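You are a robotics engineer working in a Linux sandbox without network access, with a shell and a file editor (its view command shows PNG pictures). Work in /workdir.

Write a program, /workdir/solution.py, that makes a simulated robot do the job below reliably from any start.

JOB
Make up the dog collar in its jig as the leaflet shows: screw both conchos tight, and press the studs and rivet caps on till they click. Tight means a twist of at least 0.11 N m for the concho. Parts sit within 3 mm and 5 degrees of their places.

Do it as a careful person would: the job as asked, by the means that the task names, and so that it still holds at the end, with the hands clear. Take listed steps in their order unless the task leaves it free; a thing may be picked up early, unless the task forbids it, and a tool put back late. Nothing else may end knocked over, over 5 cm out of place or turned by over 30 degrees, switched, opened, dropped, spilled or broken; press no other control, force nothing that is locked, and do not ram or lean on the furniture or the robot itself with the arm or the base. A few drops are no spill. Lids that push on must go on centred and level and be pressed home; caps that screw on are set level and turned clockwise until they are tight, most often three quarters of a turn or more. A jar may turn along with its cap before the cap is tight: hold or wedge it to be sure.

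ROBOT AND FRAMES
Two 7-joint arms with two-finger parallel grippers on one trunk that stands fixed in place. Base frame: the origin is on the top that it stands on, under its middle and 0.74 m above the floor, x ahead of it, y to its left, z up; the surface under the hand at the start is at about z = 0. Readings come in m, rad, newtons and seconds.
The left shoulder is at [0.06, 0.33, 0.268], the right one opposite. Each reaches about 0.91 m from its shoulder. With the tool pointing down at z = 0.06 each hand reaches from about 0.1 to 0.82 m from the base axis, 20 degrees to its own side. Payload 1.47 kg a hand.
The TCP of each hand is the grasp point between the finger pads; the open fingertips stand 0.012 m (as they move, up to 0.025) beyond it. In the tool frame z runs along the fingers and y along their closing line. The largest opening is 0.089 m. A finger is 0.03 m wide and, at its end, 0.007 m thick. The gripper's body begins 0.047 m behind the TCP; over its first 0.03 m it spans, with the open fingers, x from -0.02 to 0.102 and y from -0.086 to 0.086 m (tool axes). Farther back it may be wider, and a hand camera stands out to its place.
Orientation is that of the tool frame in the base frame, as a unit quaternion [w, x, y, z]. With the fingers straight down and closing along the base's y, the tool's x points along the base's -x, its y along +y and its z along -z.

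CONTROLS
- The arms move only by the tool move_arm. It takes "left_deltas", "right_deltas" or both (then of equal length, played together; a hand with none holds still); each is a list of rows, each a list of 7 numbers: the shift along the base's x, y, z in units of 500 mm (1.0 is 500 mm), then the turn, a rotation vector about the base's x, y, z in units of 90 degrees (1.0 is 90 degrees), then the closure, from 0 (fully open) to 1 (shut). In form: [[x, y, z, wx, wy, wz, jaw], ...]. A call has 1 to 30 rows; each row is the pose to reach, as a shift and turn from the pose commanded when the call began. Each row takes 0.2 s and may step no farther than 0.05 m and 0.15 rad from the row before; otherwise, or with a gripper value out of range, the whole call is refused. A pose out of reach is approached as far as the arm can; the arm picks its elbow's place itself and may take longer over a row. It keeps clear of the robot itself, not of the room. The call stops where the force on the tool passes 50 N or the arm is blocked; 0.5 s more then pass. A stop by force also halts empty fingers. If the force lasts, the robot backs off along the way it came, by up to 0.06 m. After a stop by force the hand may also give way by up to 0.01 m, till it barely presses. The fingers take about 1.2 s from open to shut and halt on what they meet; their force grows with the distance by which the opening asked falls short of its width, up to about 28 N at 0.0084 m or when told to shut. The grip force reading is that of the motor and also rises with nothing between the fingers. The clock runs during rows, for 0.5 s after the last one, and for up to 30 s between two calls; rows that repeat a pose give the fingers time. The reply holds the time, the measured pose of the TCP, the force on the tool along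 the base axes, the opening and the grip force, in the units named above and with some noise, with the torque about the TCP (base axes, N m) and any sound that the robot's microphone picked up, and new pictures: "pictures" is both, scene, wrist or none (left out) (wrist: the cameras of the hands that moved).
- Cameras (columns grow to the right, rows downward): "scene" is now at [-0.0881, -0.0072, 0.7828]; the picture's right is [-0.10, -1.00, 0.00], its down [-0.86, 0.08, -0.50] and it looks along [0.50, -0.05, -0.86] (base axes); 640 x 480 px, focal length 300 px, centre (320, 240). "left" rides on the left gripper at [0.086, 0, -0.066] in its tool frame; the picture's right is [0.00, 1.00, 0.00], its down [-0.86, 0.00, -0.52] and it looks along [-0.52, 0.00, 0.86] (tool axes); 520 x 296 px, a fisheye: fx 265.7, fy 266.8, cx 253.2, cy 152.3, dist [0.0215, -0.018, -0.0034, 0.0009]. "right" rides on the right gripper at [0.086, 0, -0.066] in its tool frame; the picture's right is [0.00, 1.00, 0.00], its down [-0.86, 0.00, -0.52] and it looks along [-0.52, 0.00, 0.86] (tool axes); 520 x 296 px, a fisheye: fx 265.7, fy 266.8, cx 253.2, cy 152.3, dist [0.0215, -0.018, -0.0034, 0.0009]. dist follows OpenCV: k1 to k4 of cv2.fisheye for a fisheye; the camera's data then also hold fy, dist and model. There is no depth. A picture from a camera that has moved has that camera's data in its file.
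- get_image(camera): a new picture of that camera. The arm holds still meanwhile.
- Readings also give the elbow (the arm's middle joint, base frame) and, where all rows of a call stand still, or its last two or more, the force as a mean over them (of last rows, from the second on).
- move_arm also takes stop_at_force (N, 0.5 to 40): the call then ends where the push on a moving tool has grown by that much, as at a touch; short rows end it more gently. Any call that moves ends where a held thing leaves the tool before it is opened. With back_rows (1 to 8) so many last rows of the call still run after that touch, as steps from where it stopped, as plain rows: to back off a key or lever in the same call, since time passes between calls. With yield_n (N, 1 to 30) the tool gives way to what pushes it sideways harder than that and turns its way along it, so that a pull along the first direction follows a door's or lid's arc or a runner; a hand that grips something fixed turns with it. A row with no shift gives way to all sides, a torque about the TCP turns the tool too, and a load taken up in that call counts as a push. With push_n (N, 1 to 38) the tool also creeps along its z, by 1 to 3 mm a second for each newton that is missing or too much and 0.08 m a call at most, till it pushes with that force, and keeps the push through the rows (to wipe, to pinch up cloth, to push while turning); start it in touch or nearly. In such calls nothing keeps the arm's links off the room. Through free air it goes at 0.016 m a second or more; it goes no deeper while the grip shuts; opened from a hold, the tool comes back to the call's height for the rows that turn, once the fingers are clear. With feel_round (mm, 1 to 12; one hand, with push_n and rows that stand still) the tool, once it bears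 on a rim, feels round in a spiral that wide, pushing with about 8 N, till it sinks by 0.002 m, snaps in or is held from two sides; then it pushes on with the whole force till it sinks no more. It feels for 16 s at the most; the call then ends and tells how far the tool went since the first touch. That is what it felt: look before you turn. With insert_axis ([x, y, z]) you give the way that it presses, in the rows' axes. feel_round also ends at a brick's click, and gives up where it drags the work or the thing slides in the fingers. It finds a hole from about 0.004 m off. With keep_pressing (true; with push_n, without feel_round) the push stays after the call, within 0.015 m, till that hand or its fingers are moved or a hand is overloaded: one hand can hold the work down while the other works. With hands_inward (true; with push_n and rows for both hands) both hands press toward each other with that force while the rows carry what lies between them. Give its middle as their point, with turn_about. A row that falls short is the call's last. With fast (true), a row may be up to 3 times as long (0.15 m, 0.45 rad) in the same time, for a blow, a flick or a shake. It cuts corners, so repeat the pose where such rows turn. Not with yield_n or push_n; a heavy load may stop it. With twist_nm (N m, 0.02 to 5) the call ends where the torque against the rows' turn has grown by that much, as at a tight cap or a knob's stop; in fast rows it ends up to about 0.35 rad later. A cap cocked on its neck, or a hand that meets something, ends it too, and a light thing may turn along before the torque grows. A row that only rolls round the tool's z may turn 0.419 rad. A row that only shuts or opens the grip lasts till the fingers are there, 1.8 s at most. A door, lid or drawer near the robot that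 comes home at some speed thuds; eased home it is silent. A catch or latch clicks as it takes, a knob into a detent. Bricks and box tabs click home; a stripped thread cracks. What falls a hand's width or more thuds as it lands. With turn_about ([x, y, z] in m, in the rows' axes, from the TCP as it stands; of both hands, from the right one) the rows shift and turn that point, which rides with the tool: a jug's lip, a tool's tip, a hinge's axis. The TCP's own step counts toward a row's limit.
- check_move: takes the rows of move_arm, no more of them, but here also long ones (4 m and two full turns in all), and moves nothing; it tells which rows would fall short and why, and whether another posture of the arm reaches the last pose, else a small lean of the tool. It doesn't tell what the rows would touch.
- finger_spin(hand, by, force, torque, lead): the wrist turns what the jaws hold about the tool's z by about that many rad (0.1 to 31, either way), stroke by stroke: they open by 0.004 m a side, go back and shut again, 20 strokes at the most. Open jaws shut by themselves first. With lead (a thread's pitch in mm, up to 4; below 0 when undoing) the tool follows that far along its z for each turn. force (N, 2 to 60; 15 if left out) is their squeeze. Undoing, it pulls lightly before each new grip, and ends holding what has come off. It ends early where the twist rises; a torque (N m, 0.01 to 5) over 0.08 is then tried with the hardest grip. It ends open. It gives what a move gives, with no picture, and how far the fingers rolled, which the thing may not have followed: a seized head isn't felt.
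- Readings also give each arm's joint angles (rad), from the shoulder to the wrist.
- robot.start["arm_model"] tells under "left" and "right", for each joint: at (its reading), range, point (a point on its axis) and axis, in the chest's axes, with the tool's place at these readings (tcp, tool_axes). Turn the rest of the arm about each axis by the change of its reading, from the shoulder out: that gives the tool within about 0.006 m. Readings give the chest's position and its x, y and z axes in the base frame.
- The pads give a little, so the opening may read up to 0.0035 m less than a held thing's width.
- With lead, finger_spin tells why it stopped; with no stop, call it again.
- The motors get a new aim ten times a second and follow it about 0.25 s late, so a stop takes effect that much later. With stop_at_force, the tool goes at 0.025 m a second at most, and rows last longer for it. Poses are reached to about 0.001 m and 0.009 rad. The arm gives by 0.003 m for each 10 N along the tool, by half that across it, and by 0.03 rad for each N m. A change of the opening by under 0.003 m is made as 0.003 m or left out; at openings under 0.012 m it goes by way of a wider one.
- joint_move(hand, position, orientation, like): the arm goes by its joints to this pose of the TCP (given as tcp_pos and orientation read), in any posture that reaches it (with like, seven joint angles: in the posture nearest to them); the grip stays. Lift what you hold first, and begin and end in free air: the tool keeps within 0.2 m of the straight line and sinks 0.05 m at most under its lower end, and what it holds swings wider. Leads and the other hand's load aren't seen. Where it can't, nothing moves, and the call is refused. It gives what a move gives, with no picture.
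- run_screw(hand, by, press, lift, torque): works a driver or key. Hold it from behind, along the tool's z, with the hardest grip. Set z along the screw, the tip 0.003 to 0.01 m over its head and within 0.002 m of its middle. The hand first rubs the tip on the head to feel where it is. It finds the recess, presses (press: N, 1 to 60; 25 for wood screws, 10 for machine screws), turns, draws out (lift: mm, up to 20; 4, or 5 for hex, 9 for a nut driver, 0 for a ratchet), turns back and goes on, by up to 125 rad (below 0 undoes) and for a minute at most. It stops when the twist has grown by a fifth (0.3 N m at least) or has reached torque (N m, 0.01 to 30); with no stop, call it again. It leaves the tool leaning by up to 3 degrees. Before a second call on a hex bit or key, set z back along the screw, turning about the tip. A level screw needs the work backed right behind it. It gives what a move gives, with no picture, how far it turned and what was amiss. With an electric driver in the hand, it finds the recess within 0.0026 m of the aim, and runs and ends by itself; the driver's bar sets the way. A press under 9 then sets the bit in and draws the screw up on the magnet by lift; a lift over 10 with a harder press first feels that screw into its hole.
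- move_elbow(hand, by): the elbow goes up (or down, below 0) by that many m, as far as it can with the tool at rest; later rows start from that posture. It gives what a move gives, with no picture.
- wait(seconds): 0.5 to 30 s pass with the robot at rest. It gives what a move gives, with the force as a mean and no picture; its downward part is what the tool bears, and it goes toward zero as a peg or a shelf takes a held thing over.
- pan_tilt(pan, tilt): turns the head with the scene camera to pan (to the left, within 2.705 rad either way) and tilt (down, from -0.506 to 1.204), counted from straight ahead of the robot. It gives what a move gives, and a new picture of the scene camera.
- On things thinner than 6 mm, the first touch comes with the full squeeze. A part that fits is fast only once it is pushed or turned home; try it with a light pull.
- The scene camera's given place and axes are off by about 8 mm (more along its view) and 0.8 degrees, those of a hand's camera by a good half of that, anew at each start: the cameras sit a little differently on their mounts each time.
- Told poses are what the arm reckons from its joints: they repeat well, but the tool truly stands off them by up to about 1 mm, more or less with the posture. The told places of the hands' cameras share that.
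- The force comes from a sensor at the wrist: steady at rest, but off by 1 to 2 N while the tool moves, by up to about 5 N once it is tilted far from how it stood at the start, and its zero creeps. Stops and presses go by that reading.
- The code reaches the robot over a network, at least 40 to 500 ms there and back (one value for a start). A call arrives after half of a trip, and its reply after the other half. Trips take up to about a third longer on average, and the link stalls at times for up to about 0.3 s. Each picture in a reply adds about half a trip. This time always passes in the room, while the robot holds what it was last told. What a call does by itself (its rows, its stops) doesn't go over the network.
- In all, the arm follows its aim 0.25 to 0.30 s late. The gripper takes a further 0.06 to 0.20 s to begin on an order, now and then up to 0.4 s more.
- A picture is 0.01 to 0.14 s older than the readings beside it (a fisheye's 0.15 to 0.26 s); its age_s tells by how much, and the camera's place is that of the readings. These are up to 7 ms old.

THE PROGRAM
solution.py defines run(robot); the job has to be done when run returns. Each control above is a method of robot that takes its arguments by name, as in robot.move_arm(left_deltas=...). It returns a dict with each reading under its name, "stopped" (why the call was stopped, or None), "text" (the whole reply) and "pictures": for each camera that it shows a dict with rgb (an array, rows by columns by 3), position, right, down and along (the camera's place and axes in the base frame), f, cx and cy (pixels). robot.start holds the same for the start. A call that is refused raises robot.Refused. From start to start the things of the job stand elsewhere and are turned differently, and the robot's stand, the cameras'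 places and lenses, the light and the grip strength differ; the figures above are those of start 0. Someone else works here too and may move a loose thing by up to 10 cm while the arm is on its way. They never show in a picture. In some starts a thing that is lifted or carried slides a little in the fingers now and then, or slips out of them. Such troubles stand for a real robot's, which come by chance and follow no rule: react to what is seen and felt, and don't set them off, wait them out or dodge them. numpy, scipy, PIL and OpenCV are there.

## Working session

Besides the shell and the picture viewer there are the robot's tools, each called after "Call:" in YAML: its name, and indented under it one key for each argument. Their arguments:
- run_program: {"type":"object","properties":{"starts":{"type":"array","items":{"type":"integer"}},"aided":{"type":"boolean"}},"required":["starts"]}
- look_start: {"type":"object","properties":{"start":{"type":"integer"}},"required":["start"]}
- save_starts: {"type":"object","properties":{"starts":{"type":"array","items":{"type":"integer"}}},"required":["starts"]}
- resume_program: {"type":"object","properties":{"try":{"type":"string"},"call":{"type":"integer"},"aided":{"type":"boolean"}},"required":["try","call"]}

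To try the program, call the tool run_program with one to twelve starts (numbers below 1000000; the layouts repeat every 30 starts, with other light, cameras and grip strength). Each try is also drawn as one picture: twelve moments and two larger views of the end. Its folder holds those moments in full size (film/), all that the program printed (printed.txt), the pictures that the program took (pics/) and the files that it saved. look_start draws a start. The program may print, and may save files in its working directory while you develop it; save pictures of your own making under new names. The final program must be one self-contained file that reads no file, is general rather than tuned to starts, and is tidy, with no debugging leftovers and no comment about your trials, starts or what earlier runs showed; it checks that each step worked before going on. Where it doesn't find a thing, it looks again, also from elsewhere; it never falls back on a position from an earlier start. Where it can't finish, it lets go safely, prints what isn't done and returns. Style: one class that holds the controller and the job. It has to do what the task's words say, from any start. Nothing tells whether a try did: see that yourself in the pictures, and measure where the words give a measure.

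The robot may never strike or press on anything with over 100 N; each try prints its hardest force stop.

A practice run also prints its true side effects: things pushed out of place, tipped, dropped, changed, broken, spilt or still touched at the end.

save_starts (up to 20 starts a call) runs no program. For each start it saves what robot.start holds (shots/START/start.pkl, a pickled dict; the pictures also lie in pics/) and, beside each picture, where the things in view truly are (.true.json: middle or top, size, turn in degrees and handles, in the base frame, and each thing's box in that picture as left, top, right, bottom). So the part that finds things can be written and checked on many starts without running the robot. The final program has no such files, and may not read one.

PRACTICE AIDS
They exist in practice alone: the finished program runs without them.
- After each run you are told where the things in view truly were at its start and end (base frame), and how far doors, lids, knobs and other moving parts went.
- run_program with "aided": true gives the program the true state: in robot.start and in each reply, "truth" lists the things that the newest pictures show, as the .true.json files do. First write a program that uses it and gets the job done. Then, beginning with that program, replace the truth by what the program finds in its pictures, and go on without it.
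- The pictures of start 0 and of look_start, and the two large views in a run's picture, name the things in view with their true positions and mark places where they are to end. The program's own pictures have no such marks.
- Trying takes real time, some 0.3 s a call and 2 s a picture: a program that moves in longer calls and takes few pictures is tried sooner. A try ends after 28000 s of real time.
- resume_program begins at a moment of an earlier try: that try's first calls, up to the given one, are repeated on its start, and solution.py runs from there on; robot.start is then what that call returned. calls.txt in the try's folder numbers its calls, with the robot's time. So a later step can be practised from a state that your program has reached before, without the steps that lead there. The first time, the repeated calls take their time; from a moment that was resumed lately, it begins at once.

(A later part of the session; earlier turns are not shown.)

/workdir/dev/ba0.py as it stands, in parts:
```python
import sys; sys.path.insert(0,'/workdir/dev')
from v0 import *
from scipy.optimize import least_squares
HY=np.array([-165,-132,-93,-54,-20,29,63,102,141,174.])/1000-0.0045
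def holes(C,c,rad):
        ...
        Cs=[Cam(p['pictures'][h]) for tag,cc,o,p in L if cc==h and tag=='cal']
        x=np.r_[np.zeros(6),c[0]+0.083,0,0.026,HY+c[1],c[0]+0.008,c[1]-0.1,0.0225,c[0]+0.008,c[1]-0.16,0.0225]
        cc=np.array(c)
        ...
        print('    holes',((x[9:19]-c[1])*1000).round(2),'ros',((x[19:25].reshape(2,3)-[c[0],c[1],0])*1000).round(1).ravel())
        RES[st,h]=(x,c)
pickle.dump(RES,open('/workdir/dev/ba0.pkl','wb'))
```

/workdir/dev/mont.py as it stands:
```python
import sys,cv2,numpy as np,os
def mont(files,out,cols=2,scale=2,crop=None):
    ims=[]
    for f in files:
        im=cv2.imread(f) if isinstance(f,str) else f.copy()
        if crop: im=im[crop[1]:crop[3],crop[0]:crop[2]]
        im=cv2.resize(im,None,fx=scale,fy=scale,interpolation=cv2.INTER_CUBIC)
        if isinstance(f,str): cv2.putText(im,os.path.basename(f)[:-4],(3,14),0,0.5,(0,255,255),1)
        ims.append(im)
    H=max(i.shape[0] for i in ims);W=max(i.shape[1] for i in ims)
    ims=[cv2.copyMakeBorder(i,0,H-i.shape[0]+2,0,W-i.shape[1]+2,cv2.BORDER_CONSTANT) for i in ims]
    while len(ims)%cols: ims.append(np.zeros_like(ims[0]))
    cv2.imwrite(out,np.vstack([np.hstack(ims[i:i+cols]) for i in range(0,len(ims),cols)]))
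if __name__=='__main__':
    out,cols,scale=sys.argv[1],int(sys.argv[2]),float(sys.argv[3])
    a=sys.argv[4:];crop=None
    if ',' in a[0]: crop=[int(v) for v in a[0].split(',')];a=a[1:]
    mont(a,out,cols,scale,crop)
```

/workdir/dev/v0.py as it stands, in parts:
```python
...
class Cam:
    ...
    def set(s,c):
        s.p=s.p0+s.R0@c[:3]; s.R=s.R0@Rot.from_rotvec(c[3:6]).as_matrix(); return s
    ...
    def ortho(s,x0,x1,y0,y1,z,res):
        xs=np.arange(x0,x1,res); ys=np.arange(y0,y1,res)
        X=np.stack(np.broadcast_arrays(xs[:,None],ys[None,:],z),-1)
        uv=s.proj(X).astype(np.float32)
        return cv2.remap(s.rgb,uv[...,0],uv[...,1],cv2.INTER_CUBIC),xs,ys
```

```bash
cd /workdir && python3 - <<'EOF'
s=open('dev/ba0.py').read()
s=s.replace("        x=np.r_[np.zeros(6)","""        Os=[o for tag,cc,o,p in L if cc==h and tag=='cal']
        for C,o in zip(Cs,Os):
            Rt=C.R0@Rn.T; C.p0=np.array(o[h+'_tcp_pos'])+Rt@[0.0865,0,-0.0665]
        x=np.r_[np.zeros(6)""")
s=s.replace("RES={}","RES={}\nRn=np.array([[0,1,0],[-0.856,0,-0.517],[-0.517,0,0.856]]).T")
s=s.replace("HY=np.array([-165,-132,-93,-54,-20,29,63,102,141,174.])/1000-0.0045","HY=np.array([-166,-134,-96,-58,-24,24,58,96,134,166.])/1000")
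s=s.replace("RES[st,h]=(x,c)","RES[st,h]=(x,c,Cs)")
open('dev/ba0.py','w').write(s)
EOF
python3 dev/ba0.py
cat > dev/t1.py <<'EOF'
import sys; sys.path.insert(0,'/workdir/dev')
from v0 import *
from mont import mont
RES=pickle.load(open('/workdir/dev/ba0.pkl','rb'))
x,c,Cs=RES[0,'right']
c=np.array([x[6]-0.083,x[9:19].mean()]); dz=x[8]-0.026
print(c,dz)
def grid(im,xs,ys):
    im=im[...,::-1].copy()
    for v in np.arange(-0.2,0.2,0.01):
        i=int(round((v+c[0]-xs[0])/(xs[1]-xs[0])))
        if 0<=i<len(xs): im[i,::6]=(0,255,255); cv2.putText(im,'%d'%round(v*1000),(0,i),0,0.4,(255,255,255),1)
    for v in np.arange(-0.4,0.4,0.01):
        i=int(round((v+c[1]-ys[0])/(xs[1]-xs[0])))
        if 0<=i<len(ys): im[::6,i]=(0,255,255); cv2.putText(im,'%d'%round(v*1000),(i,10),0,0.4,(255,255,255),1)
    return im
ims=[]
for k,y0,y1 in [(3,-0.12,0.12),(4,0.08,0.32),(5,-0.33,-0.09)]:
    ims.append(grid(*Cs[k].set(x[:6]).ortho(c[0]-0.122,c[0]-0.04,c[1]+y0,c[1]+y1,0.016+dz,0.00016)))
mont(ims,'/workdir/view/a.png',1,1)
EOF
python3 dev/t1.py
```

```text
0 right 128 mad 0.167 cam [-0.1 -8.7 -5.  -3.9 -1.5 -6.9] strap [ 0.63  0.95 -0.6 ] dia 5.08
    holes [-165.94 -133.96  -95.9   -57.96  -23.89   24.13   58.15   96.26  134.32  166.34] ros [   8.7  -99.7   22.7    8.6 -159.8   22.7]
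0 left 115 mad 0.141 cam [-5.7 -4.6  7.4 -1.3 -1.   1.4] strap [-0.11 -0.04 -0.89] dia 4.84
    holes [-165.56 -133.62  -95.68  -57.72  -23.75   24.23   58.24   96.36  134.44  166.48] ros [   8.   -99.5   22.9    8.  -159.5   22.8]
7 right 130 mad 0.15 cam [-3.6  1.8  1.5 -3.4 -2.8 -0.7] strap [ 0.07  0.68 -0.69] dia 5.48
    holes [-165.86 -133.82  -95.89  -57.87  -23.79   24.27   58.3    96.35  134.42  166.58] ros [   8.1  -99.9   22.7    8.2 -159.8   22.7]
7 left 118 mad 0.125 cam [ 0.4  3.  -4.7 -3.7 -0.2  6.8] strap [-0.3  -1.05 -0.98] dia 5.01
    holes [-165.44 -133.38  -95.45  -57.5   -23.56   24.42   58.44   96.57  134.6   166.62] ros [   8.   -99.4   22.3    8.2 -159.5   21.9]
5 right 124 mad 0.139 cam [ 1.  -4.8  1.7 -2.6  5.3 -0.5] strap [-0.3  -1.99 -0.59] dia 5.09
    holes [-165.3  -133.32  -95.34  -57.43  -23.39   24.61   58.68   96.79  134.83  166.9 ] ros [   8.   -99.4   22.8    8.2 -159.5   22.7]
5 left 92 mad 0.271 cam [ -3.8  -5.    4.1 -15.2   0.3   0.3] strap [ 0.63 -0.78 -0.23] dia 4.66
    holes [-166.39 -134.18  -96.24  -58.32  -24.26   23.77   57.73   95.81  133.84  166.04] ros [   8.9  -99.9   22.9    9.  -160.1   22.6]
19 right 94 mad 0.115 cam [ 2.1 -3.5  1.7 -5.6  4.   8.3] strap [-0.01  0.15 -0.58] dia 4.7
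    holes [-165.88 -133.95  -95.97  -58.06  -24.02   23.96   57.98   96.07  134.03  165.99] ros [   8.1  -99.9   23.     8.  -159.7   23.3]
19 left 123 mad 0.172 cam [-0.7  1.8 -4.4 -6.2 -3.7 -7. ] strap [ 0.7  -2.12 -0.51] dia 4.96
    holes [-165.46 -133.41  -95.42  -57.48  -23.49   24.53   58.5    96.62  134.61  166.65] ros [   9.1  -99.5   22.8    9.4 -159.6   22.4]
[ 0.2806 -0.0548] -0.0005987530558541135
```

View /workdir/view/a.png

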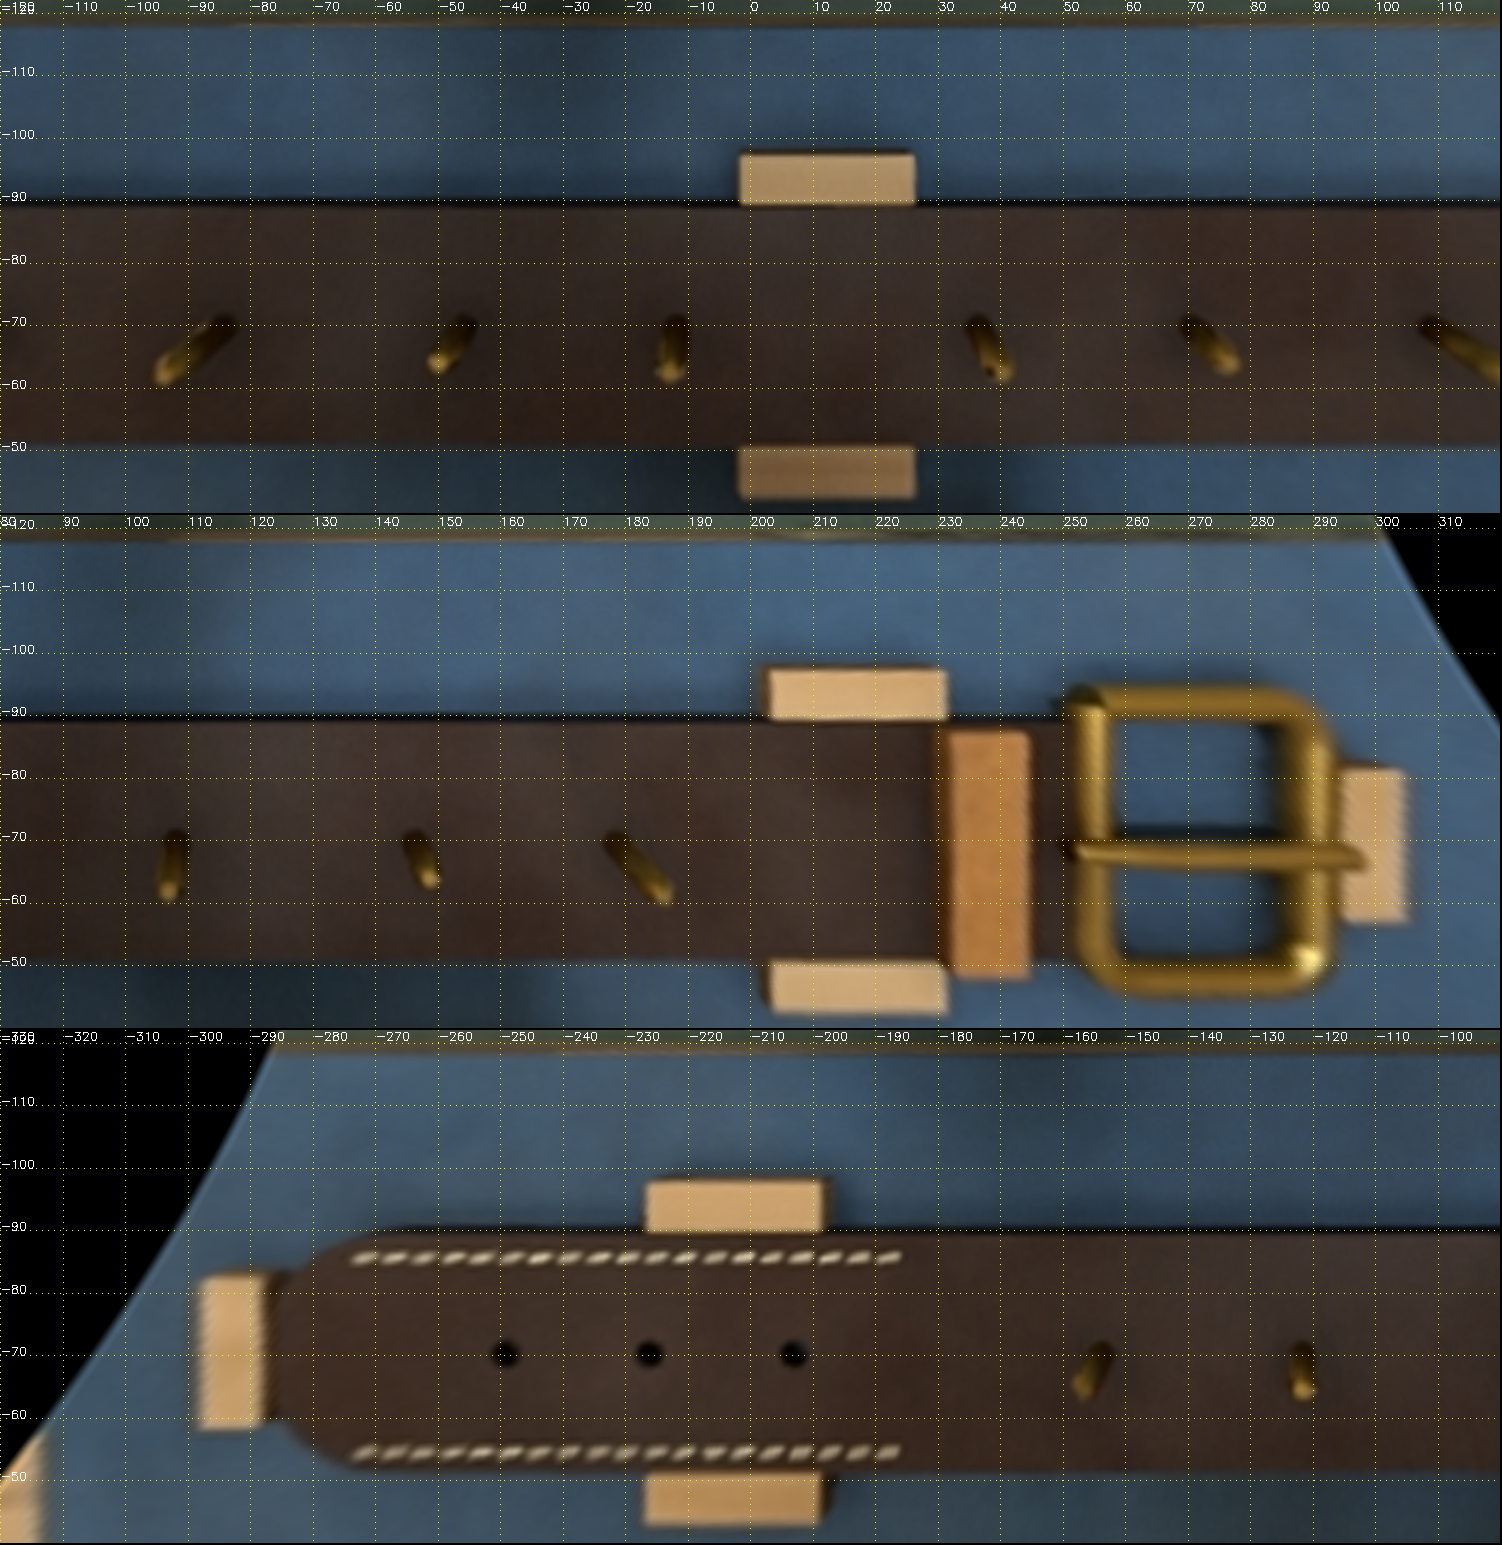

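```bash
cd /workdir && cat > dev/rec.py <<'EOF'
import pickle, time, numpy as np
class Rec:
    """dev only: records every call and reply"""
    def __init__(s,r):
        s._r=r; s.start=r.start; s.Refused=r.Refused; s.f=open('rec.pkl','wb'); s.n=0; s.truth=r.start.get('truth')
        pickle.dump(('start',{},r.start),s.f)
    def __getattr__(s,name):
        fn=getattr(s._r,name)
        def call(**kw):
            try: o=fn(**kw)
            except s.Refused as e:
                pickle.dump((name,kw,{'refused':str(e)}),s.f); s.f.flush(); raise
            s.n+=1
            if o.get('truth'): s.truth=o['truth']
            pickle.dump((name,kw,o),s.f); s.f.flush()
            return o
        return call
def load(path):
    out=[]
    with open(path,'rb') as f:
        while True:
            try: out.append(pickle.load(f))
            except EOFError: return out
EOF
cat > dev/h0.py <<'EOF'
import numpy as np, pickle, os, sys, time
sys.path.insert(0,'/workdir/dev')
from rec import Rec
from scipy.spatial.transform import Rotation as Rot
from scipy.optimize import least_squares
np.set_printoptions(precision=4,suppress=True,linewidth=200)
def quat2R(q): return Rot.from_quat([q[1],q[2],q[3],q[0]]).as_matrix()
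def R2quat(R):
    q=Rot.from_matrix(R).as_quat(); return [float(q[3]),float(q[0]),float(q[1]),float(q[2])]
DOWN=np.diag([-1.,1,-1])
def rot(v):
    v=np.asarray(v,float); a=np.linalg.norm(v)
    if a<1e-12: return np.eye(3)
    x,y,z=v/a; K=np.array([[0,-z,y],[z,0,-x],[-y,x,0]]); return np.eye(3)+np.sin(a)*K+(1-np.cos(a))*K@K
def Rz(a): return rot([0,0,a])
def Ry(a): return rot([0,a,0])
def Rx(a): return rot([a,0,0])
def fk(m,q):
    R=np.eye(3); t=np.array([0,0,0.268]); P=[];A=[]
    for p,a,d in zip(m['point'],m['axis'],np.asarray(q)-m['at']):
        p=np.array(p);a=np.array(a); P.append(R@p+t);A.append(R@a)
        S=rot(a*d); t=t+R@(p-S@p); R=R@S
    return R@m['tcp']+t,R@np.array(m['tool_axes']).T,np.array(P),np.array(A)
def ik(m,p,R,q0,j3=0.):
    q=np.array(q0,float); lo,hi=np.array(m['range']).T
    for it in range(60):
        t,S,P,A=fk(m,q)
        e=np.r_[(p-t)*3,Rot.from_matrix(R@S.T).as_rotvec(),(j3-q[2])*0.3]
        if np.abs(e).max()<1e-3:
            q[6]=(q[6]+np.pi)%(2*np.pi)-np.pi
            return q
        J=np.vstack([np.cross(A,t-P).T*3,A.T,np.eye(7)[2]*0.3])
        d=np.linalg.solve(J.T@J+1e-4*np.eye(7),J.T@e); q+=d*min(1,0.4/np.abs(d).max())
    return None
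def seed(h,p):
    sg=1 if h=='right' else -1
    return [sg*np.arctan2(p[1]+0.33*sg,p[0]-0.06),0.1,0,2.3,0,0.7,-2.3]
class X:
    def __init__(s,r):
        s.r=Rec(r); s.o=r.start; s.jaw={'left':0,'right':0}; s.m=r.start['arm_model']
        s.cmd={h:s.pose(h) for h in s.jaw}; s.quiet=False
    def pose(s,h): return np.array(s.o[h+'_tcp_pos']), quat2R(s.o[h+'_orientation'])
    def extra(s):
        return [l for l in s.o['text'].split('\n') if not any(l.startswith(k) for k in ('time','left_','right_','chest','head','left joints','right joints'))]
    def show(s,h,tag):
        p,R=s.cmd[h]; p1,R1=s.pose(h)
        print(f"[{s.r.n}] {s.o['time']:.1f} {tag}",h[0],(p*1000).round(1),'err',np.round((p1-p)*1000,1),np.round(Rot.from_matrix(R1@R.T).as_rotvec()*1000),'F',s.o[h+'_wrist_force'],'T',s.o[h+'_torque'],'w',s.o[h+'_width'],s.o[h+'_gripper_force'],s.o['stopped'] or '',s.extra() or '')
    def go(s,h,p=None,R=None,jaw=None,hold=0,step=0.04,tag='go',**kw):
        p0,R0=s.cmd[h]
        if R is None: R=R0
        if p is None: p=p0
        if jaw is not None: s.jaw[h]=float(np.clip(1-jaw/0.089,0,1))
        d=np.array(p)-p0; w=Rot.from_matrix(R@R0.T).as_rotvec()
        n=int(max(1,np.ceil(np.linalg.norm(d)/step),np.ceil(np.linalg.norm(w)/0.14)))
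        rows=[list(d*(i+1)/n/0.5)+list(w*(i+1)/n/(np.pi/2))+[s.jaw[h]] for i in range(n)]
        rows+=[rows[-1]]*hold
        s.o=s.r.move_arm(**{h+'_deltas':rows},**kw)
        s.cmd[h]=(np.array(p,float),R)
        if not s.quiet: s.show(h,tag)
        if s.o['stopped'] or 'push_n' in kw or 'out of reach' in s.o['text']: s.cmd[h]=s.pose(h)
    def jm(s,h,p,R,j3=0.,q=None):
        if q is None: q=ik(s.m[h],np.array(p),R,seed(h,p),j3)
        s.o=s.r.joint_move(hand=h,position=[float(v) for v in p],orientation=R2quat(R),like=[float(v) for v in q])
        s.cmd[h]=(np.array(p,float),R); s.show(h,'jm'); print('     like',q.round(2),s.o[h+'_joint angles'])
    def pic(s,c):
        o=s.r.get_image(camera=c); print('pic',s.r.n); return o['pictures'][c]
    def truth(s,name,near=None):
        T=[t for t in s.r.truth if t['name']==name]
        if near is not None: T=sorted(T,key=lambda t:np.linalg.norm(np.array(t['centre'][:2])-near[:2]))[:1]
        print('TRUTH',[(t['name'],t['centre'],t['yaw'],t['tilt']) for t in T]); return T
EOF
cat > solution.py <<'EOF'
import sys; sys.path.insert(0,'/workdir/dev')
from h0 import *
def run(robot):
    x=X(robot)
    c=np.array([t['centre'] for t in robot.start['truth'] if t['name']=='tan face strap'][0])+[-0.083,0,0]; c[2]=0
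    start={0.045:19,-0.055:2,-0.005:5}[round(c[1],3)]
    x.jm('left',[0.22,0.52,0.25],Rz(-0.5)@DOWN)
    h='right'
    if start==19: P,w,post,zb=np.array([0.288,-0.001,0.012]),0.025,0.096,0.012
    if start==2: P,w,post,zb=np.array([0.288,0.19,0.012]),0.014,0.058,0.012
    if start==5: P,w,post,zb=np.array([0.474,-0.088,0.0]),0.013,0.024,0
    T=c+[0.03,-0.0+0.14,0] if start!=2 else c+[0.03,-0.03,0]
    x.jm(h,T+[0,0,0.12],DOWN)
    if start==2:
        for wd in [0,0.014,0.025,0.036,0.05,0.07]:
            x.go(h,T+[0,0,0.042],jaw=wd,hold=2)
            zt=0.037-(0.005 if wd>0.06 else 0.002 if wd>0.04 else 0)
            for k in [0,1,2,3]: x.go(h,T+[0,0,zt-0.001*k],hold=2,tag='touch')
    x.go(h,T+[0,0,0.09],jaw=w+0.008)
    x.go(h,P*[1,1,0]+[0,0,0.09]); x.pic(h)
    x.go(h,P+[0,0,0.04]); x.pic(h)
    x.go(h,P+[0,0,0.026]); x.pic(h)
    x.go(h,jaw=0,hold=2); x.pic(h)
    x.go(h,P*[1,1,0]+[0,0,0.09]); x.pic(h)
    Q=c+[-0.07,0.012+post,0]
    x.go(h,Q+[0,0,0.07]); x.pic(h)
    top={19:0.0285,2:0.026,5:0.028}[start]+0.026
    x.go(h,Q+[0,0,top+0.003],hold=1); x.pic(h)
    for d in [(0,0),(4,0),(2.5,0),(2,0),(1.5,0),(1,0),(-1,0),(-1.5,0),(-2,0),(-2.5,0),(0,2.5),(0,2),(0,1.5),(0,1),(0,-1),(0,-1.5),(0,-2),(0,-2.5)]:
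        q=Q+[d[0]/1000,d[1]/1000,0]
        x.quiet=True; x.go(h,q+[0,0,top+0.003]); x.quiet=False
        x.go(h,q+[0,0,top-0.003],step=0.002,hold=2,tag=str(d))
        x.quiet=True; x.go(h,q+[0,0,top+0.003]); x.quiet=False
    x.pic(h)
    x.go(h,Q+[0,0,top+0.003])
    for k in range(0,14,1):
        x.go(h,Q+[0,0,top-0.001*k],hold=2,tag='down')
        if abs(x.o[h+'_wrist_force'][2])>20: break
    x.pic(h)
    x.go(h,jaw=w+0.008)
    x.go(h,Q+[0,0,0.07]); x.pic(h)
    x.go(h,Q+[0.03,0,0.07],jaw=0.08); x.pic(h)
EOF
```

```text
(no output)
```

Call:
run_program:
  starts: [2,5,19]
  aided: true

```text
start 2: the program ran to its end; ended at 148 s after 123 calls; force stops 0; side effects: none; picture: runs/006_start2/film.png
truly, at the start (base frame, m): tan face strap middle [0.363, -0.055, 0.024], turned -90.0 degrees; brass collar plate middle [0.288, 0.02, 0.022], turned -90.0 degrees; red rosette middle [0.288, -0.155, 0.023], turned -90.0 degrees; red rosette middle [0.288, -0.215, 0.023], turned -90.0 degrees; lead ring tab middle [0.361, 0.207, 0.036], turned -90.0 degrees; rivet cap middle [0.411, -0.046, 0.006], turned -87.0 degrees; rivet cap middle [0.413, 0.017, 0.006], turned -143.0 degrees; concho middle [0.409, -0.166, 0.012], turned -92.0 degrees; concho middle [0.27, -0.368, 0.019], turned -93.0 degrees; cone stud middle [0.213, 0.267, 0.019], turned -79.0 degrees; cone stud middle [0.288, 0.19, 0.021], turned 90.0 degrees; cone stud middle [0.429, 0.188, 0.007], turned -36.0 degrees; cone stud middle [0.422, -0.273, 0.006], turned -3.0 degrees; cone stud middle [0.394, -0.397, 0.007], turned -22.0 degrees; cone stud middle [0.267, -0.331, 0.019], turned 25.0 degrees; collar leaflet middle [0.572, 0.034, 0.133], turned -89.0 degrees
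truly, at the end (base frame, m): tan face strap middle [0.363, -0.055, 0.024], turned -90.0 degrees; brass collar plate middle [0.288, 0.02, 0.022], turned -90.0 degrees; red rosette middle [0.288, -0.155, 0.023], turned -90.0 degrees; red rosette middle [0.288, -0.215, 0.023], turned -90.0 degrees; lead ring tab middle [0.361, 0.207, 0.036], turned -90.0 degrees; rivet cap middle [0.411, -0.046, 0.006], turned -87.0 degrees; rivet cap middle [0.413, 0.017, 0.006], turned -143.0 degrees; concho middle [0.41, -0.166, 0.012], turned -92.0 degrees; concho middle [0.27, -0.368, 0.019], turned -93.0 degrees; cone stud middle [0.212, 0.266, 0.019], turned -169.0 degrees; cone stud middle [0.21, 0.015, 0.03], turned 69.0 degrees; cone stud middle [0.429, 0.188, 0.007], turned -36.0 degrees; cone stud middle [0.422, -0.273, 0.006], turned -3.0 degrees; cone stud middle [0.394, -0.397, 0.007], turned -22.0 degrees; cone stud middle [0.268, -0.333, 0.019], turned -64.0 degrees; collar strap middle [0.21, -0.052, 0.02], turned -90.0 degrees
  
[97] 120.3 (0, -2) r [210.  13.  49.] err [0.2 0.6 0.6] [0. 0. 2.] F [0.4, 1.3, 1.2] T [0.01, 0.06, 0.01] w 0.014 27.9  
[100] 123.9 (0, -2.5) r [210.   12.5  49. ] err [0.2 0.9 0.5] [0. 0. 2.] F [0.3, 1.6, 0.8] T [-0.01, 0.03, 0.0] w 0.014 27.5  
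pic 102
[103] 125.9 go r [210.  15.  55.] err [ 0.1  0.1 -0.2] [-2.  0.  2.] F [0.3, 0.2, -0.1] T [-0.02, 0.04, 0.0] w 0.014 27.9  
[104] 127.2 down r [210.  15.  52.] err [0.4 0.2 0.5] [-2.  0.  2.] F [0.1, 0.3, 0.1] T [-0.04, 0.02, 0.0] w 0.014 28.1  
[105] 128.4 down r [210.  15.  51.] err [0.2 0.4 0.4] [-2.  0.  2.] F [0.4, 0.3, -0.1] T [-0.04, 0.07, 0.01] w 0.014 28.0  
[106] 129.7 down r [210.  15.  50.] err [0.5 0.3 0.4] [-2.  0.  2.] F [0.3, 0.2, 0.0] T [-0.03, 0.06, 0.01] w 0.014 27.6  
[107] 130.9 down r [210.  15.  49.] err [0.4 0.2 0.4] [-2.  0.  2.] F [0.1, 0.1, 0.2] T [-0.01, 0.02, 0.01] w 0.014 27.4  
[108] 132.2 down r [210.  15.  48.] err [0.4 0.3 0.1] [-2.  0.  2.] F [0.3, 0.2, 0.0] T [-0.02, 0.04, 0.0] w 0.014 27.8  
[109] 133.5 down r [210.  15.  47.] err [0.2 0.1 0.2] [-2.  0.  2.] F [0.3, 0.1, 0.0] T [-0.01, 0.05, 0.01] w 0.014 28.0  
[110] 134.8 down r [210.  15.  46.] err [0.2 0.2 0.8] [0. 0. 2.] F [0.2, -0.3, 2.0] T [0.01, 0.06, 0.01] w 0.014 27.9  
[111] 136.0 down r [210.  15.  45.] err [0.3 0.3 1.8] [-2.  0.  2.] F [0.0, -0.5, 3.0] T [-0.02, 0.05, 0.0] w 0.014 27.5  
[112] 137.3 down r [210.  15.  44.] err [0.3 0.3 2.7] [-2.  0.  2.] F [-0.6, -1.8, 5.6] T [-0.01, 0.03, 0.01] w 0.014 27.7  
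[113] 138.6 down r [210.  15.  43.] err [0.3 0.3 3.7] [-2.  0.  2.] F [-1.1, -2.9, 8.5] T [-0.06, 0.07, 0.0] w 0.014 28.1  
[114] 139.8 down r [210.  15.  42.] err [0.5 0.4 4.5] [-2.  0.  2.] F [-1.8, -4.0, 11.0] T [-0.08, 0.04, 0.01] w 0.014 28.2  
[115] 141.1 down r [210.  15.  41.] err [0.5 0.4 5.5] [-2.  0.  2.] F [-2.1, -5.1, 13.6] T [-0.11, 0.08, 0.01] w 0.014 28.8  
[116] 142.4 down r [210.  15.  40.] err [0.6 0.4 6.4] [-2.  0.  2.] F [-2.6, -6.1, 16.1] T [-0.15, 0.09, 0.01] w 0.014 27.8  
[117] 143.7 down r [210.  15.  39.] err [0.7 0.5 6.8] [-2.  0.  2.] F [-2.7, -6.7, 17.5] T [-0.16, 0.11, 0.0] w 0.014 27.6  
pic 118
[119] 145.6 go r [210.  15.  39.] err [0.5 0.4 6.9] [-2.  0.  2.] F [0.2, 0.2, -0.1] T [-0.03, 0.03, 0.0] w 0.0223 0.0  
[120] 146.4 go r [210.  15.  70.] err [ 0.  -0.2 -0.2] [0. 0. 4.] F [0.3, 0.3, -0.1] T [-0.03, 0.05, 0.0] w 0.0223 0.1  
pic 121
[122] 148.0 go r [240.  15.  70.] err [0.2 0.1 0. ] [ 0.  2. -2.] F [0.0, 0.2, 0.1] T [-0.01, 0.0, 0.0] w 0.0805 0.2  
pic 123

start 5: the program ran to its end; ended at 137 s after 93 calls; force stops 0; side effects: none; picture: runs/006_start5/film.png
truly, at the start (base frame, m): tan face strap middle [0.413, -0.005, 0.024], turned -90.0 degrees; brass collar plate middle [0.338, 0.07, 0.022], turned -90.0 degrees; red rosette middle [0.338, -0.105, 0.023], turned -90.0 degrees; red rosette middle [0.338, -0.165, 0.023], turned -90.0 degrees; lead ring tab middle [0.411, 0.257, 0.036], turned -90.0 degrees; rivet cap middle [0.474, -0.088, 0.006], turned 31.0 degrees; rivet cap middle [0.344, 0.252, 0.018], turned -39.0 degrees; concho middle [0.472, 0.065, 0.007], turned 29.0 degrees; concho middle [0.405, -0.258, 0.019], turned 166.0 degrees; cone stud middle [0.425, 0.31, 0.019],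 turned 55.0 degrees; cone stud middle [0.371, 0.22, 0.019], turned -71.0 degrees; cone stud middle [0.469, 0.224, 0.007], turned -108.0 degrees; cone stud middle [0.338, -0.351, 0.007], turned -98.0 degrees; cone stud middle [0.382, -0.359, 0.007], turned -175.0 degrees; cone stud middle [0.463, -0.211, 0.007], turned -73.0 degrees; collar leaflet middle [0.59, -0.012, 0.133], turned -91.0 degrees
truly, at the end (base frame, m): tan face strap middle [0.413, -0.005, 0.024], turned -90.0 degrees; brass collar plate middle [0.338, 0.07, 0.022], turned -90.0 degrees; red rosette middle [0.338, -0.105, 0.023], turned -90.0 degrees; red rosette middle [0.338, -0.165, 0.023], turned -90.0 degrees; lead ring tab middle [0.411, 0.257, 0.036], turned -90.0 degrees; rivet cap middle [0.26, 0.031, 0.028], turned 29.0 degrees; rivet cap middle [0.344, 0.252, 0.018], turned -39.0 degrees; concho middle [0.472, 0.065, 0.007], turned 29.0 degrees; concho middle [0.405, -0.258, 0.019], turned 166.0 degrees; cone stud middle [0.425, 0.31, 0.019], turned 55.0 degrees; cone stud middle [0.371, 0.22, 0.019], turned -71.0 degrees; cone stud middle [0.469, 0.224, 0.007], turned -108.0 degrees; cone stud middle [0.338, -0.351, 0.007], turned -98.0 degrees; cone stud middle [0.382, -0.359, 0.007], turned -175.0 degrees; cone stud middle [0.463, -0.211, 0.007], turned -73.0 degrees; collar strap middle [0.26, -0.002, 0.02], turned -90.0 degrees
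 w 0.0129 28.1  
[67] 101.8 (0, -2) r [260.  29.  51.] err [-0.2  0.6  1.2] [4. 0. 4.] F [0.0, 2.6, 2.4] T [0.03, 0.0, -0.01] w 0.0129 27.9  
[70] 106.2 (0, -2.5) r [260.   28.5  51. ] err [0.4 1.1 1.1] [6. 0. 4.] F [0.2, 2.3, 2.3] T [0.07, 0.07, 0.0] w 0.0129 27.7  
pic 72
[73] 109.0 go r [260.  31.  57.] err [ 0.3 -0.1  0. ] [2. 0. 4.] F [0.4, 0.0, -0.7] T [0.02, 0.06, 0.0] w 0.0129 27.7  
[74] 110.5 down r [260.  31.  54.] err [ 0.1 -0.2 -0.7] [2. 0. 2.] F [0.3, 0.0, -0.2] T [0.01, 0.05, 0.0] w 0.0129 28.1  
[75] 112.0 down r [260.  31.  53.] err [ 0.1 -0.3 -0.6] [2. 0. 2.] F [0.3, 0.1, -0.1] T [-0.01, 0.03, 0.0] w 0.0129 27.1  
[76] 113.5 down r [260.  31.  52.] err [ 0.2 -0.2 -0.9] [2. 0. 2.] F [0.4, -0.1, 0.0] T [0.02, 0.04, 0.0] w 0.0129 27.6  
[77] 115.1 down r [260.  31.  51.] err [ 0.2 -0.2  0.2] [2. 0. 2.] F [0.5, -0.2, 0.1] T [0.04, 0.07, 0.0] w 0.0129 27.8  
[78] 116.6 down r [260.  31.  50.] err [ 0.4 -0.2  0.4] [2. 0. 2.] F [0.5, 0.0, -0.2] T [0.0, 0.07, 0.0] w 0.0129 27.9  
[79] 118.1 down r [260.  31.  49.] err [ 0.5 -0.1  0.4] [2. 0. 2.] F [0.3, 0.3, 0.2] T [-0.02, 0.05, 0.0] w 0.0129 27.7  
[80] 119.6 down r [260.  31.  48.] err [0.5 0.1 1.3] [2. 0. 2.] F [0.2, 0.1, 2.3] T [-0.02, 0.07, 0.0] w 0.0129 27.9  
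[81] 121.1 down r [260.  31.  47.] err [0.5 0.2 2.2] [2. 0. 2.] F [-0.6, -1.2, 5.2] T [-0.06, 0.08, 0.0] w 0.0129 27.9  
[82] 122.7 down r [260.  31.  46.] err [0.4 0.3 3.2] [0. 0. 4.] F [-1.3, -2.3, 7.7] T [-0.07, 0.08, 0.0] w 0.0129 28.0  
[83] 124.2 down r [260.  31.  45.] err [0.4 0.4 4.1] [0. 0. 4.] F [-1.7, -3.3, 10.0] T [-0.1, 0.13, 0.0] w 0.0129 27.7  
[84] 125.7 down r [260.  31.  44.] err [0.3 0.4 5. ] [0. 0. 4.] F [-2.4, -4.4, 12.5] T [-0.12, 0.11, 0.0] w 0.0129 27.5  
[85] 127.2 down r [260.  31.  43.] err [0.1 0.1 5.3] [0. 0. 4.] F [-2.5, -5.3, 13.5] T [-0.14, 0.13, 0.02] w 0.0129 28.1  ['heard: snap']
[86] 128.7 down r [260.  31.  42.] err [0.1 0.1 6.3] [0. 0. 4.] F [-2.8, -5.6, 15.2] T [-0.16, 0.14, 0.01] w 0.0129 27.9  
[87] 130.2 down r [260.  31.  41.] err [0.1 0.1 7.3] [0. 0. 4.] F [-3.4, -6.6, 17.6] T [-0.2, 0.15, 0.01] w 0.0129 28.4  
pic 88
[89] 132.5 go r [260.  31.  41.] err [ 0.  -0.1  7.2] [2. 0. 4.] F [0.4, 0.1, 0.0] T [-0.01, 0.07, -0.01] w 0.0209 0.0  
[90] 133.6 go r [260.  31.  70.] err [-0.4 -0.5 -0.5] [2. 0. 4.] F [0.0, 0.1, -0.2] T [-0.02, 0.0, -0.01] w 0.0209 0.2  
pic 91
[92] 135.8 go r [290.  31.  70.] err [ 0.3 -0.4 -0.1] [ 2.  0. -4.] F [0.2, -0.2, -0.1] T [0.04, 0.04, 0.0] w 0.0794 0.1  
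pic 93

start 19: the program ran to its end; ended at 121 s after 92 calls; force stops 0; side effects: none; picture: runs/006_start19/film.png
truly, at the start (base frame, m): tan face strap middle [0.363, 0.045, 0.024], turned -90.0 degrees; brass collar plate middle [0.288, 0.12, 0.022], turned -90.0 degrees; red rosette middle [0.288, -0.055, 0.023], turned -90.0 degrees; red rosette middle [0.288, -0.115, 0.023], turned -90.0 degrees; lead ring tab middle [0.361, 0.307, 0.036], turned -90.0 degrees; rivet cap middle [0.428, 0.098, 0.006], turned 127.0 degrees; rivet cap middle [0.414, 0.134, 0.006], turned -1.0 degrees; concho middle [0.288, -0.001, 0.019], turned 90.0 degrees; concho middle [0.338, -0.185, 0.019], turned 7.0 degrees; cone stud middle [0.32, 0.312, 0.019], turned -73.0 degrees; cone stud middle [0.288, 0.29, 0.021], turned 90.0 degrees; cone stud middle [0.442, 0.222, 0.007], turned 96.0 degrees; cone stud middle [0.354, -0.296, 0.006], turned 100.0 degrees; cone stud middle [0.388, -0.229, 0.019], turned -14.0 degrees; cone stud middle [0.243, -0.275, 0.019], turned 58.0 degrees; collar leaflet middle [0.57, 0.047, 0.133], turned -89.0 degrees
truly, at the end (base frame, m): tan face strap middle [0.363, 0.045, 0.024], turned -90.0 degrees; brass collar plate middle [0.288, 0.12, 0.022], turned -90.0 degrees; red rosette middle [0.288, -0.055, 0.023], turned -90.0 degrees; red rosette middle [0.288, -0.115, 0.023], turned -90.0 degrees; lead ring tab middle [0.361, 0.307, 0.036], turned -90.0 degrees; rivet cap middle [0.428, 0.098, 0.006], turned 127.0 degrees; rivet cap middle [0.414, 0.134, 0.006], turned -1.0 degrees; concho middle [0.256, 0.059, 0.019], turned 128.0 degrees; concho middle [0.338, -0.185, 0.019], turned 7.0 degrees; cone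 stud middle [0.319, 0.312, 0.019], turned -162.0 degrees; cone stud middle [0.288, 0.29, 0.021], turned 90.0 degrees; cone stud middle [0.442, 0.222, 0.007], turned 96.0 degrees; cone stud middle [0.354, -0.296, 0.006], turned 100.0 degrees; cone stud middle [0.387, -0.231, 0.019], turned -104.0 degrees; cone stud middle [0.245, -0.277, 0.019], turned -32.0 degrees; collar strap middle [0.21, 0.048, 0.02], turned -90.0 degrees
-0.2  0.3  1.3] [ 4. -2.  0.] F [-0.4, -1.0, 3.6] T [0.01, -0.01, 0.01] w 0.0 21.2  
[67] 89.7 (0, -2) r [210.  151.   51.5] err [-0.4 -0.1  1.5] [ 2. -0.  0.] F [-0.2, -1.1, 2.8] T [0.03, 0.02, -0.01] w 0.0 21.3  
[70] 93.7 (0, -2.5) r [210.  150.5  51.5] err [-0.5  0.5  1.2] [ 4. -0.  0.] F [-0.4, -0.4, 3.2] T [0.06, 0.0, -0.01] w 0.0 21.2  
pic 72
[73] 96.2 go r [210.  153.   57.5] err [-0.4  0.4 -0.6] [0. 0. 0.] F [0.1, -0.2, 0.2] T [0.04, 0.01, -0.01] w 0.0 21.6  
[74] 97.6 down r [210.  153.   54.5] err [-0.5  0.   0.3] [ 2. -0.  0.] F [0.3, -0.2, 0.2] T [0.03, 0.03, 0.01] w 0.0 21.0  
[75] 99.0 down r [210.  153.   53.5] err [-0.4  0.   0.3] [ 2. -0.  0.] F [0.2, -0.3, 0.2] T [0.05, 0.02, 0.01] w 0.0 21.4  
[76] 100.4 down r [210.  153.   52.5] err [-0.4  0.1  0.6] [ 2. -0.  0.] F [0.1, 0.0, 0.7] T [0.04, 0.02, 0.01] w 0.0 22.2  
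[77] 101.8 down r [210.  153.   51.5] err [-0.4  0.1  1.5] [ 2. -0.  0.] F [-0.2, -1.0, 2.8] T [0.01, 0.02, 0.01] w 0.0 22.5  
[78] 103.2 down r [210.  153.   50.5] err [-0.4  0.1  2.5] [0. 0. 0.] F [-0.4, -2.3, 4.8] T [0.01, 0.04, 0.0] w 0.0 21.5  
[79] 104.7 down r [210.  153.   49.5] err [-0.4  0.1  3.5] [0. 0. 0.] F [-0.9, -3.3, 7.1] T [-0.04, 0.03, 0.0] w 0.0 21.6  
[80] 106.1 down r [210.  153.   48.5] err [-0.4  0.1  4.5] [0. 0. 0.] F [-1.2, -4.6, 9.1] T [-0.06, 0.05, 0.01] w 0.0 22.1  
[81] 107.5 down r [210.  153.   47.5] err [-0.4  0.1  5.4] [0. 0. 0.] F [-1.7, -5.6, 11.2] T [-0.09, 0.02, 0.0] w 0.0 22.2  
[82] 108.9 down r [210.  153.   46.5] err [-0.4  0.2  6.4] [0. 0. 0.] F [-2.0, -6.7, 13.1] T [-0.12, 0.05, 0.01] w 0.0 21.9  
[83] 110.3 down r [210.  153.   45.5] err [-0.4  0.2  7.4] [0. 0. 0.] F [-2.4, -7.7, 15.3] T [-0.15, 0.05, 0.01] w 0.0 22.3  
[84] 111.8 down r [210.  153.   44.5] err [-0.4  0.3  8.4] [0. 0. 0.] F [-2.7, -8.8, 17.2] T [-0.18, 0.04, 0.01] w 0.0 22.5  
[85] 113.2 down r [210.  153.   43.5] err [-0.4  0.3  9.3] [-0. -2.  0.] F [-3.0, -9.9, 19.4] T [-0.2, 0.07, 0.0] w 0.0 22.6  
[86] 114.6 down r [210.  153.   42.5] err [-0.4  0.3 10.3] [-0. -2.  0.] F [-3.3, -11.1, 21.5] T [-0.22, 0.08, 0.01] w 0.0 21.2  
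pic 87
[88] 117.5 go r [210.  153.   42.5] err [-0.3  0.  10.5] [ 2. -0.  0.] F [0.0, -0.4, 0.2] T [0.07, 0.01, 0.0] w 0.0328 0.1  
[89] 118.5 go r [210. 153.  70.] err [-0.4 -0.5  0.4] [ 2. -0.  0.] F [0.0, -0.5, 0.0] T [0.07, -0.02, 0.0] w 0.0328 0.0  
pic 90
[91] 120.5 go r [240. 153.  70.] err [-0.1 -0.4  0.3] [ 2. -2. -2.] F [0.1, -0.3, -0.1] T [0.07, 0.0, 0.02] w 0.0796 0.0  
pic 92
```

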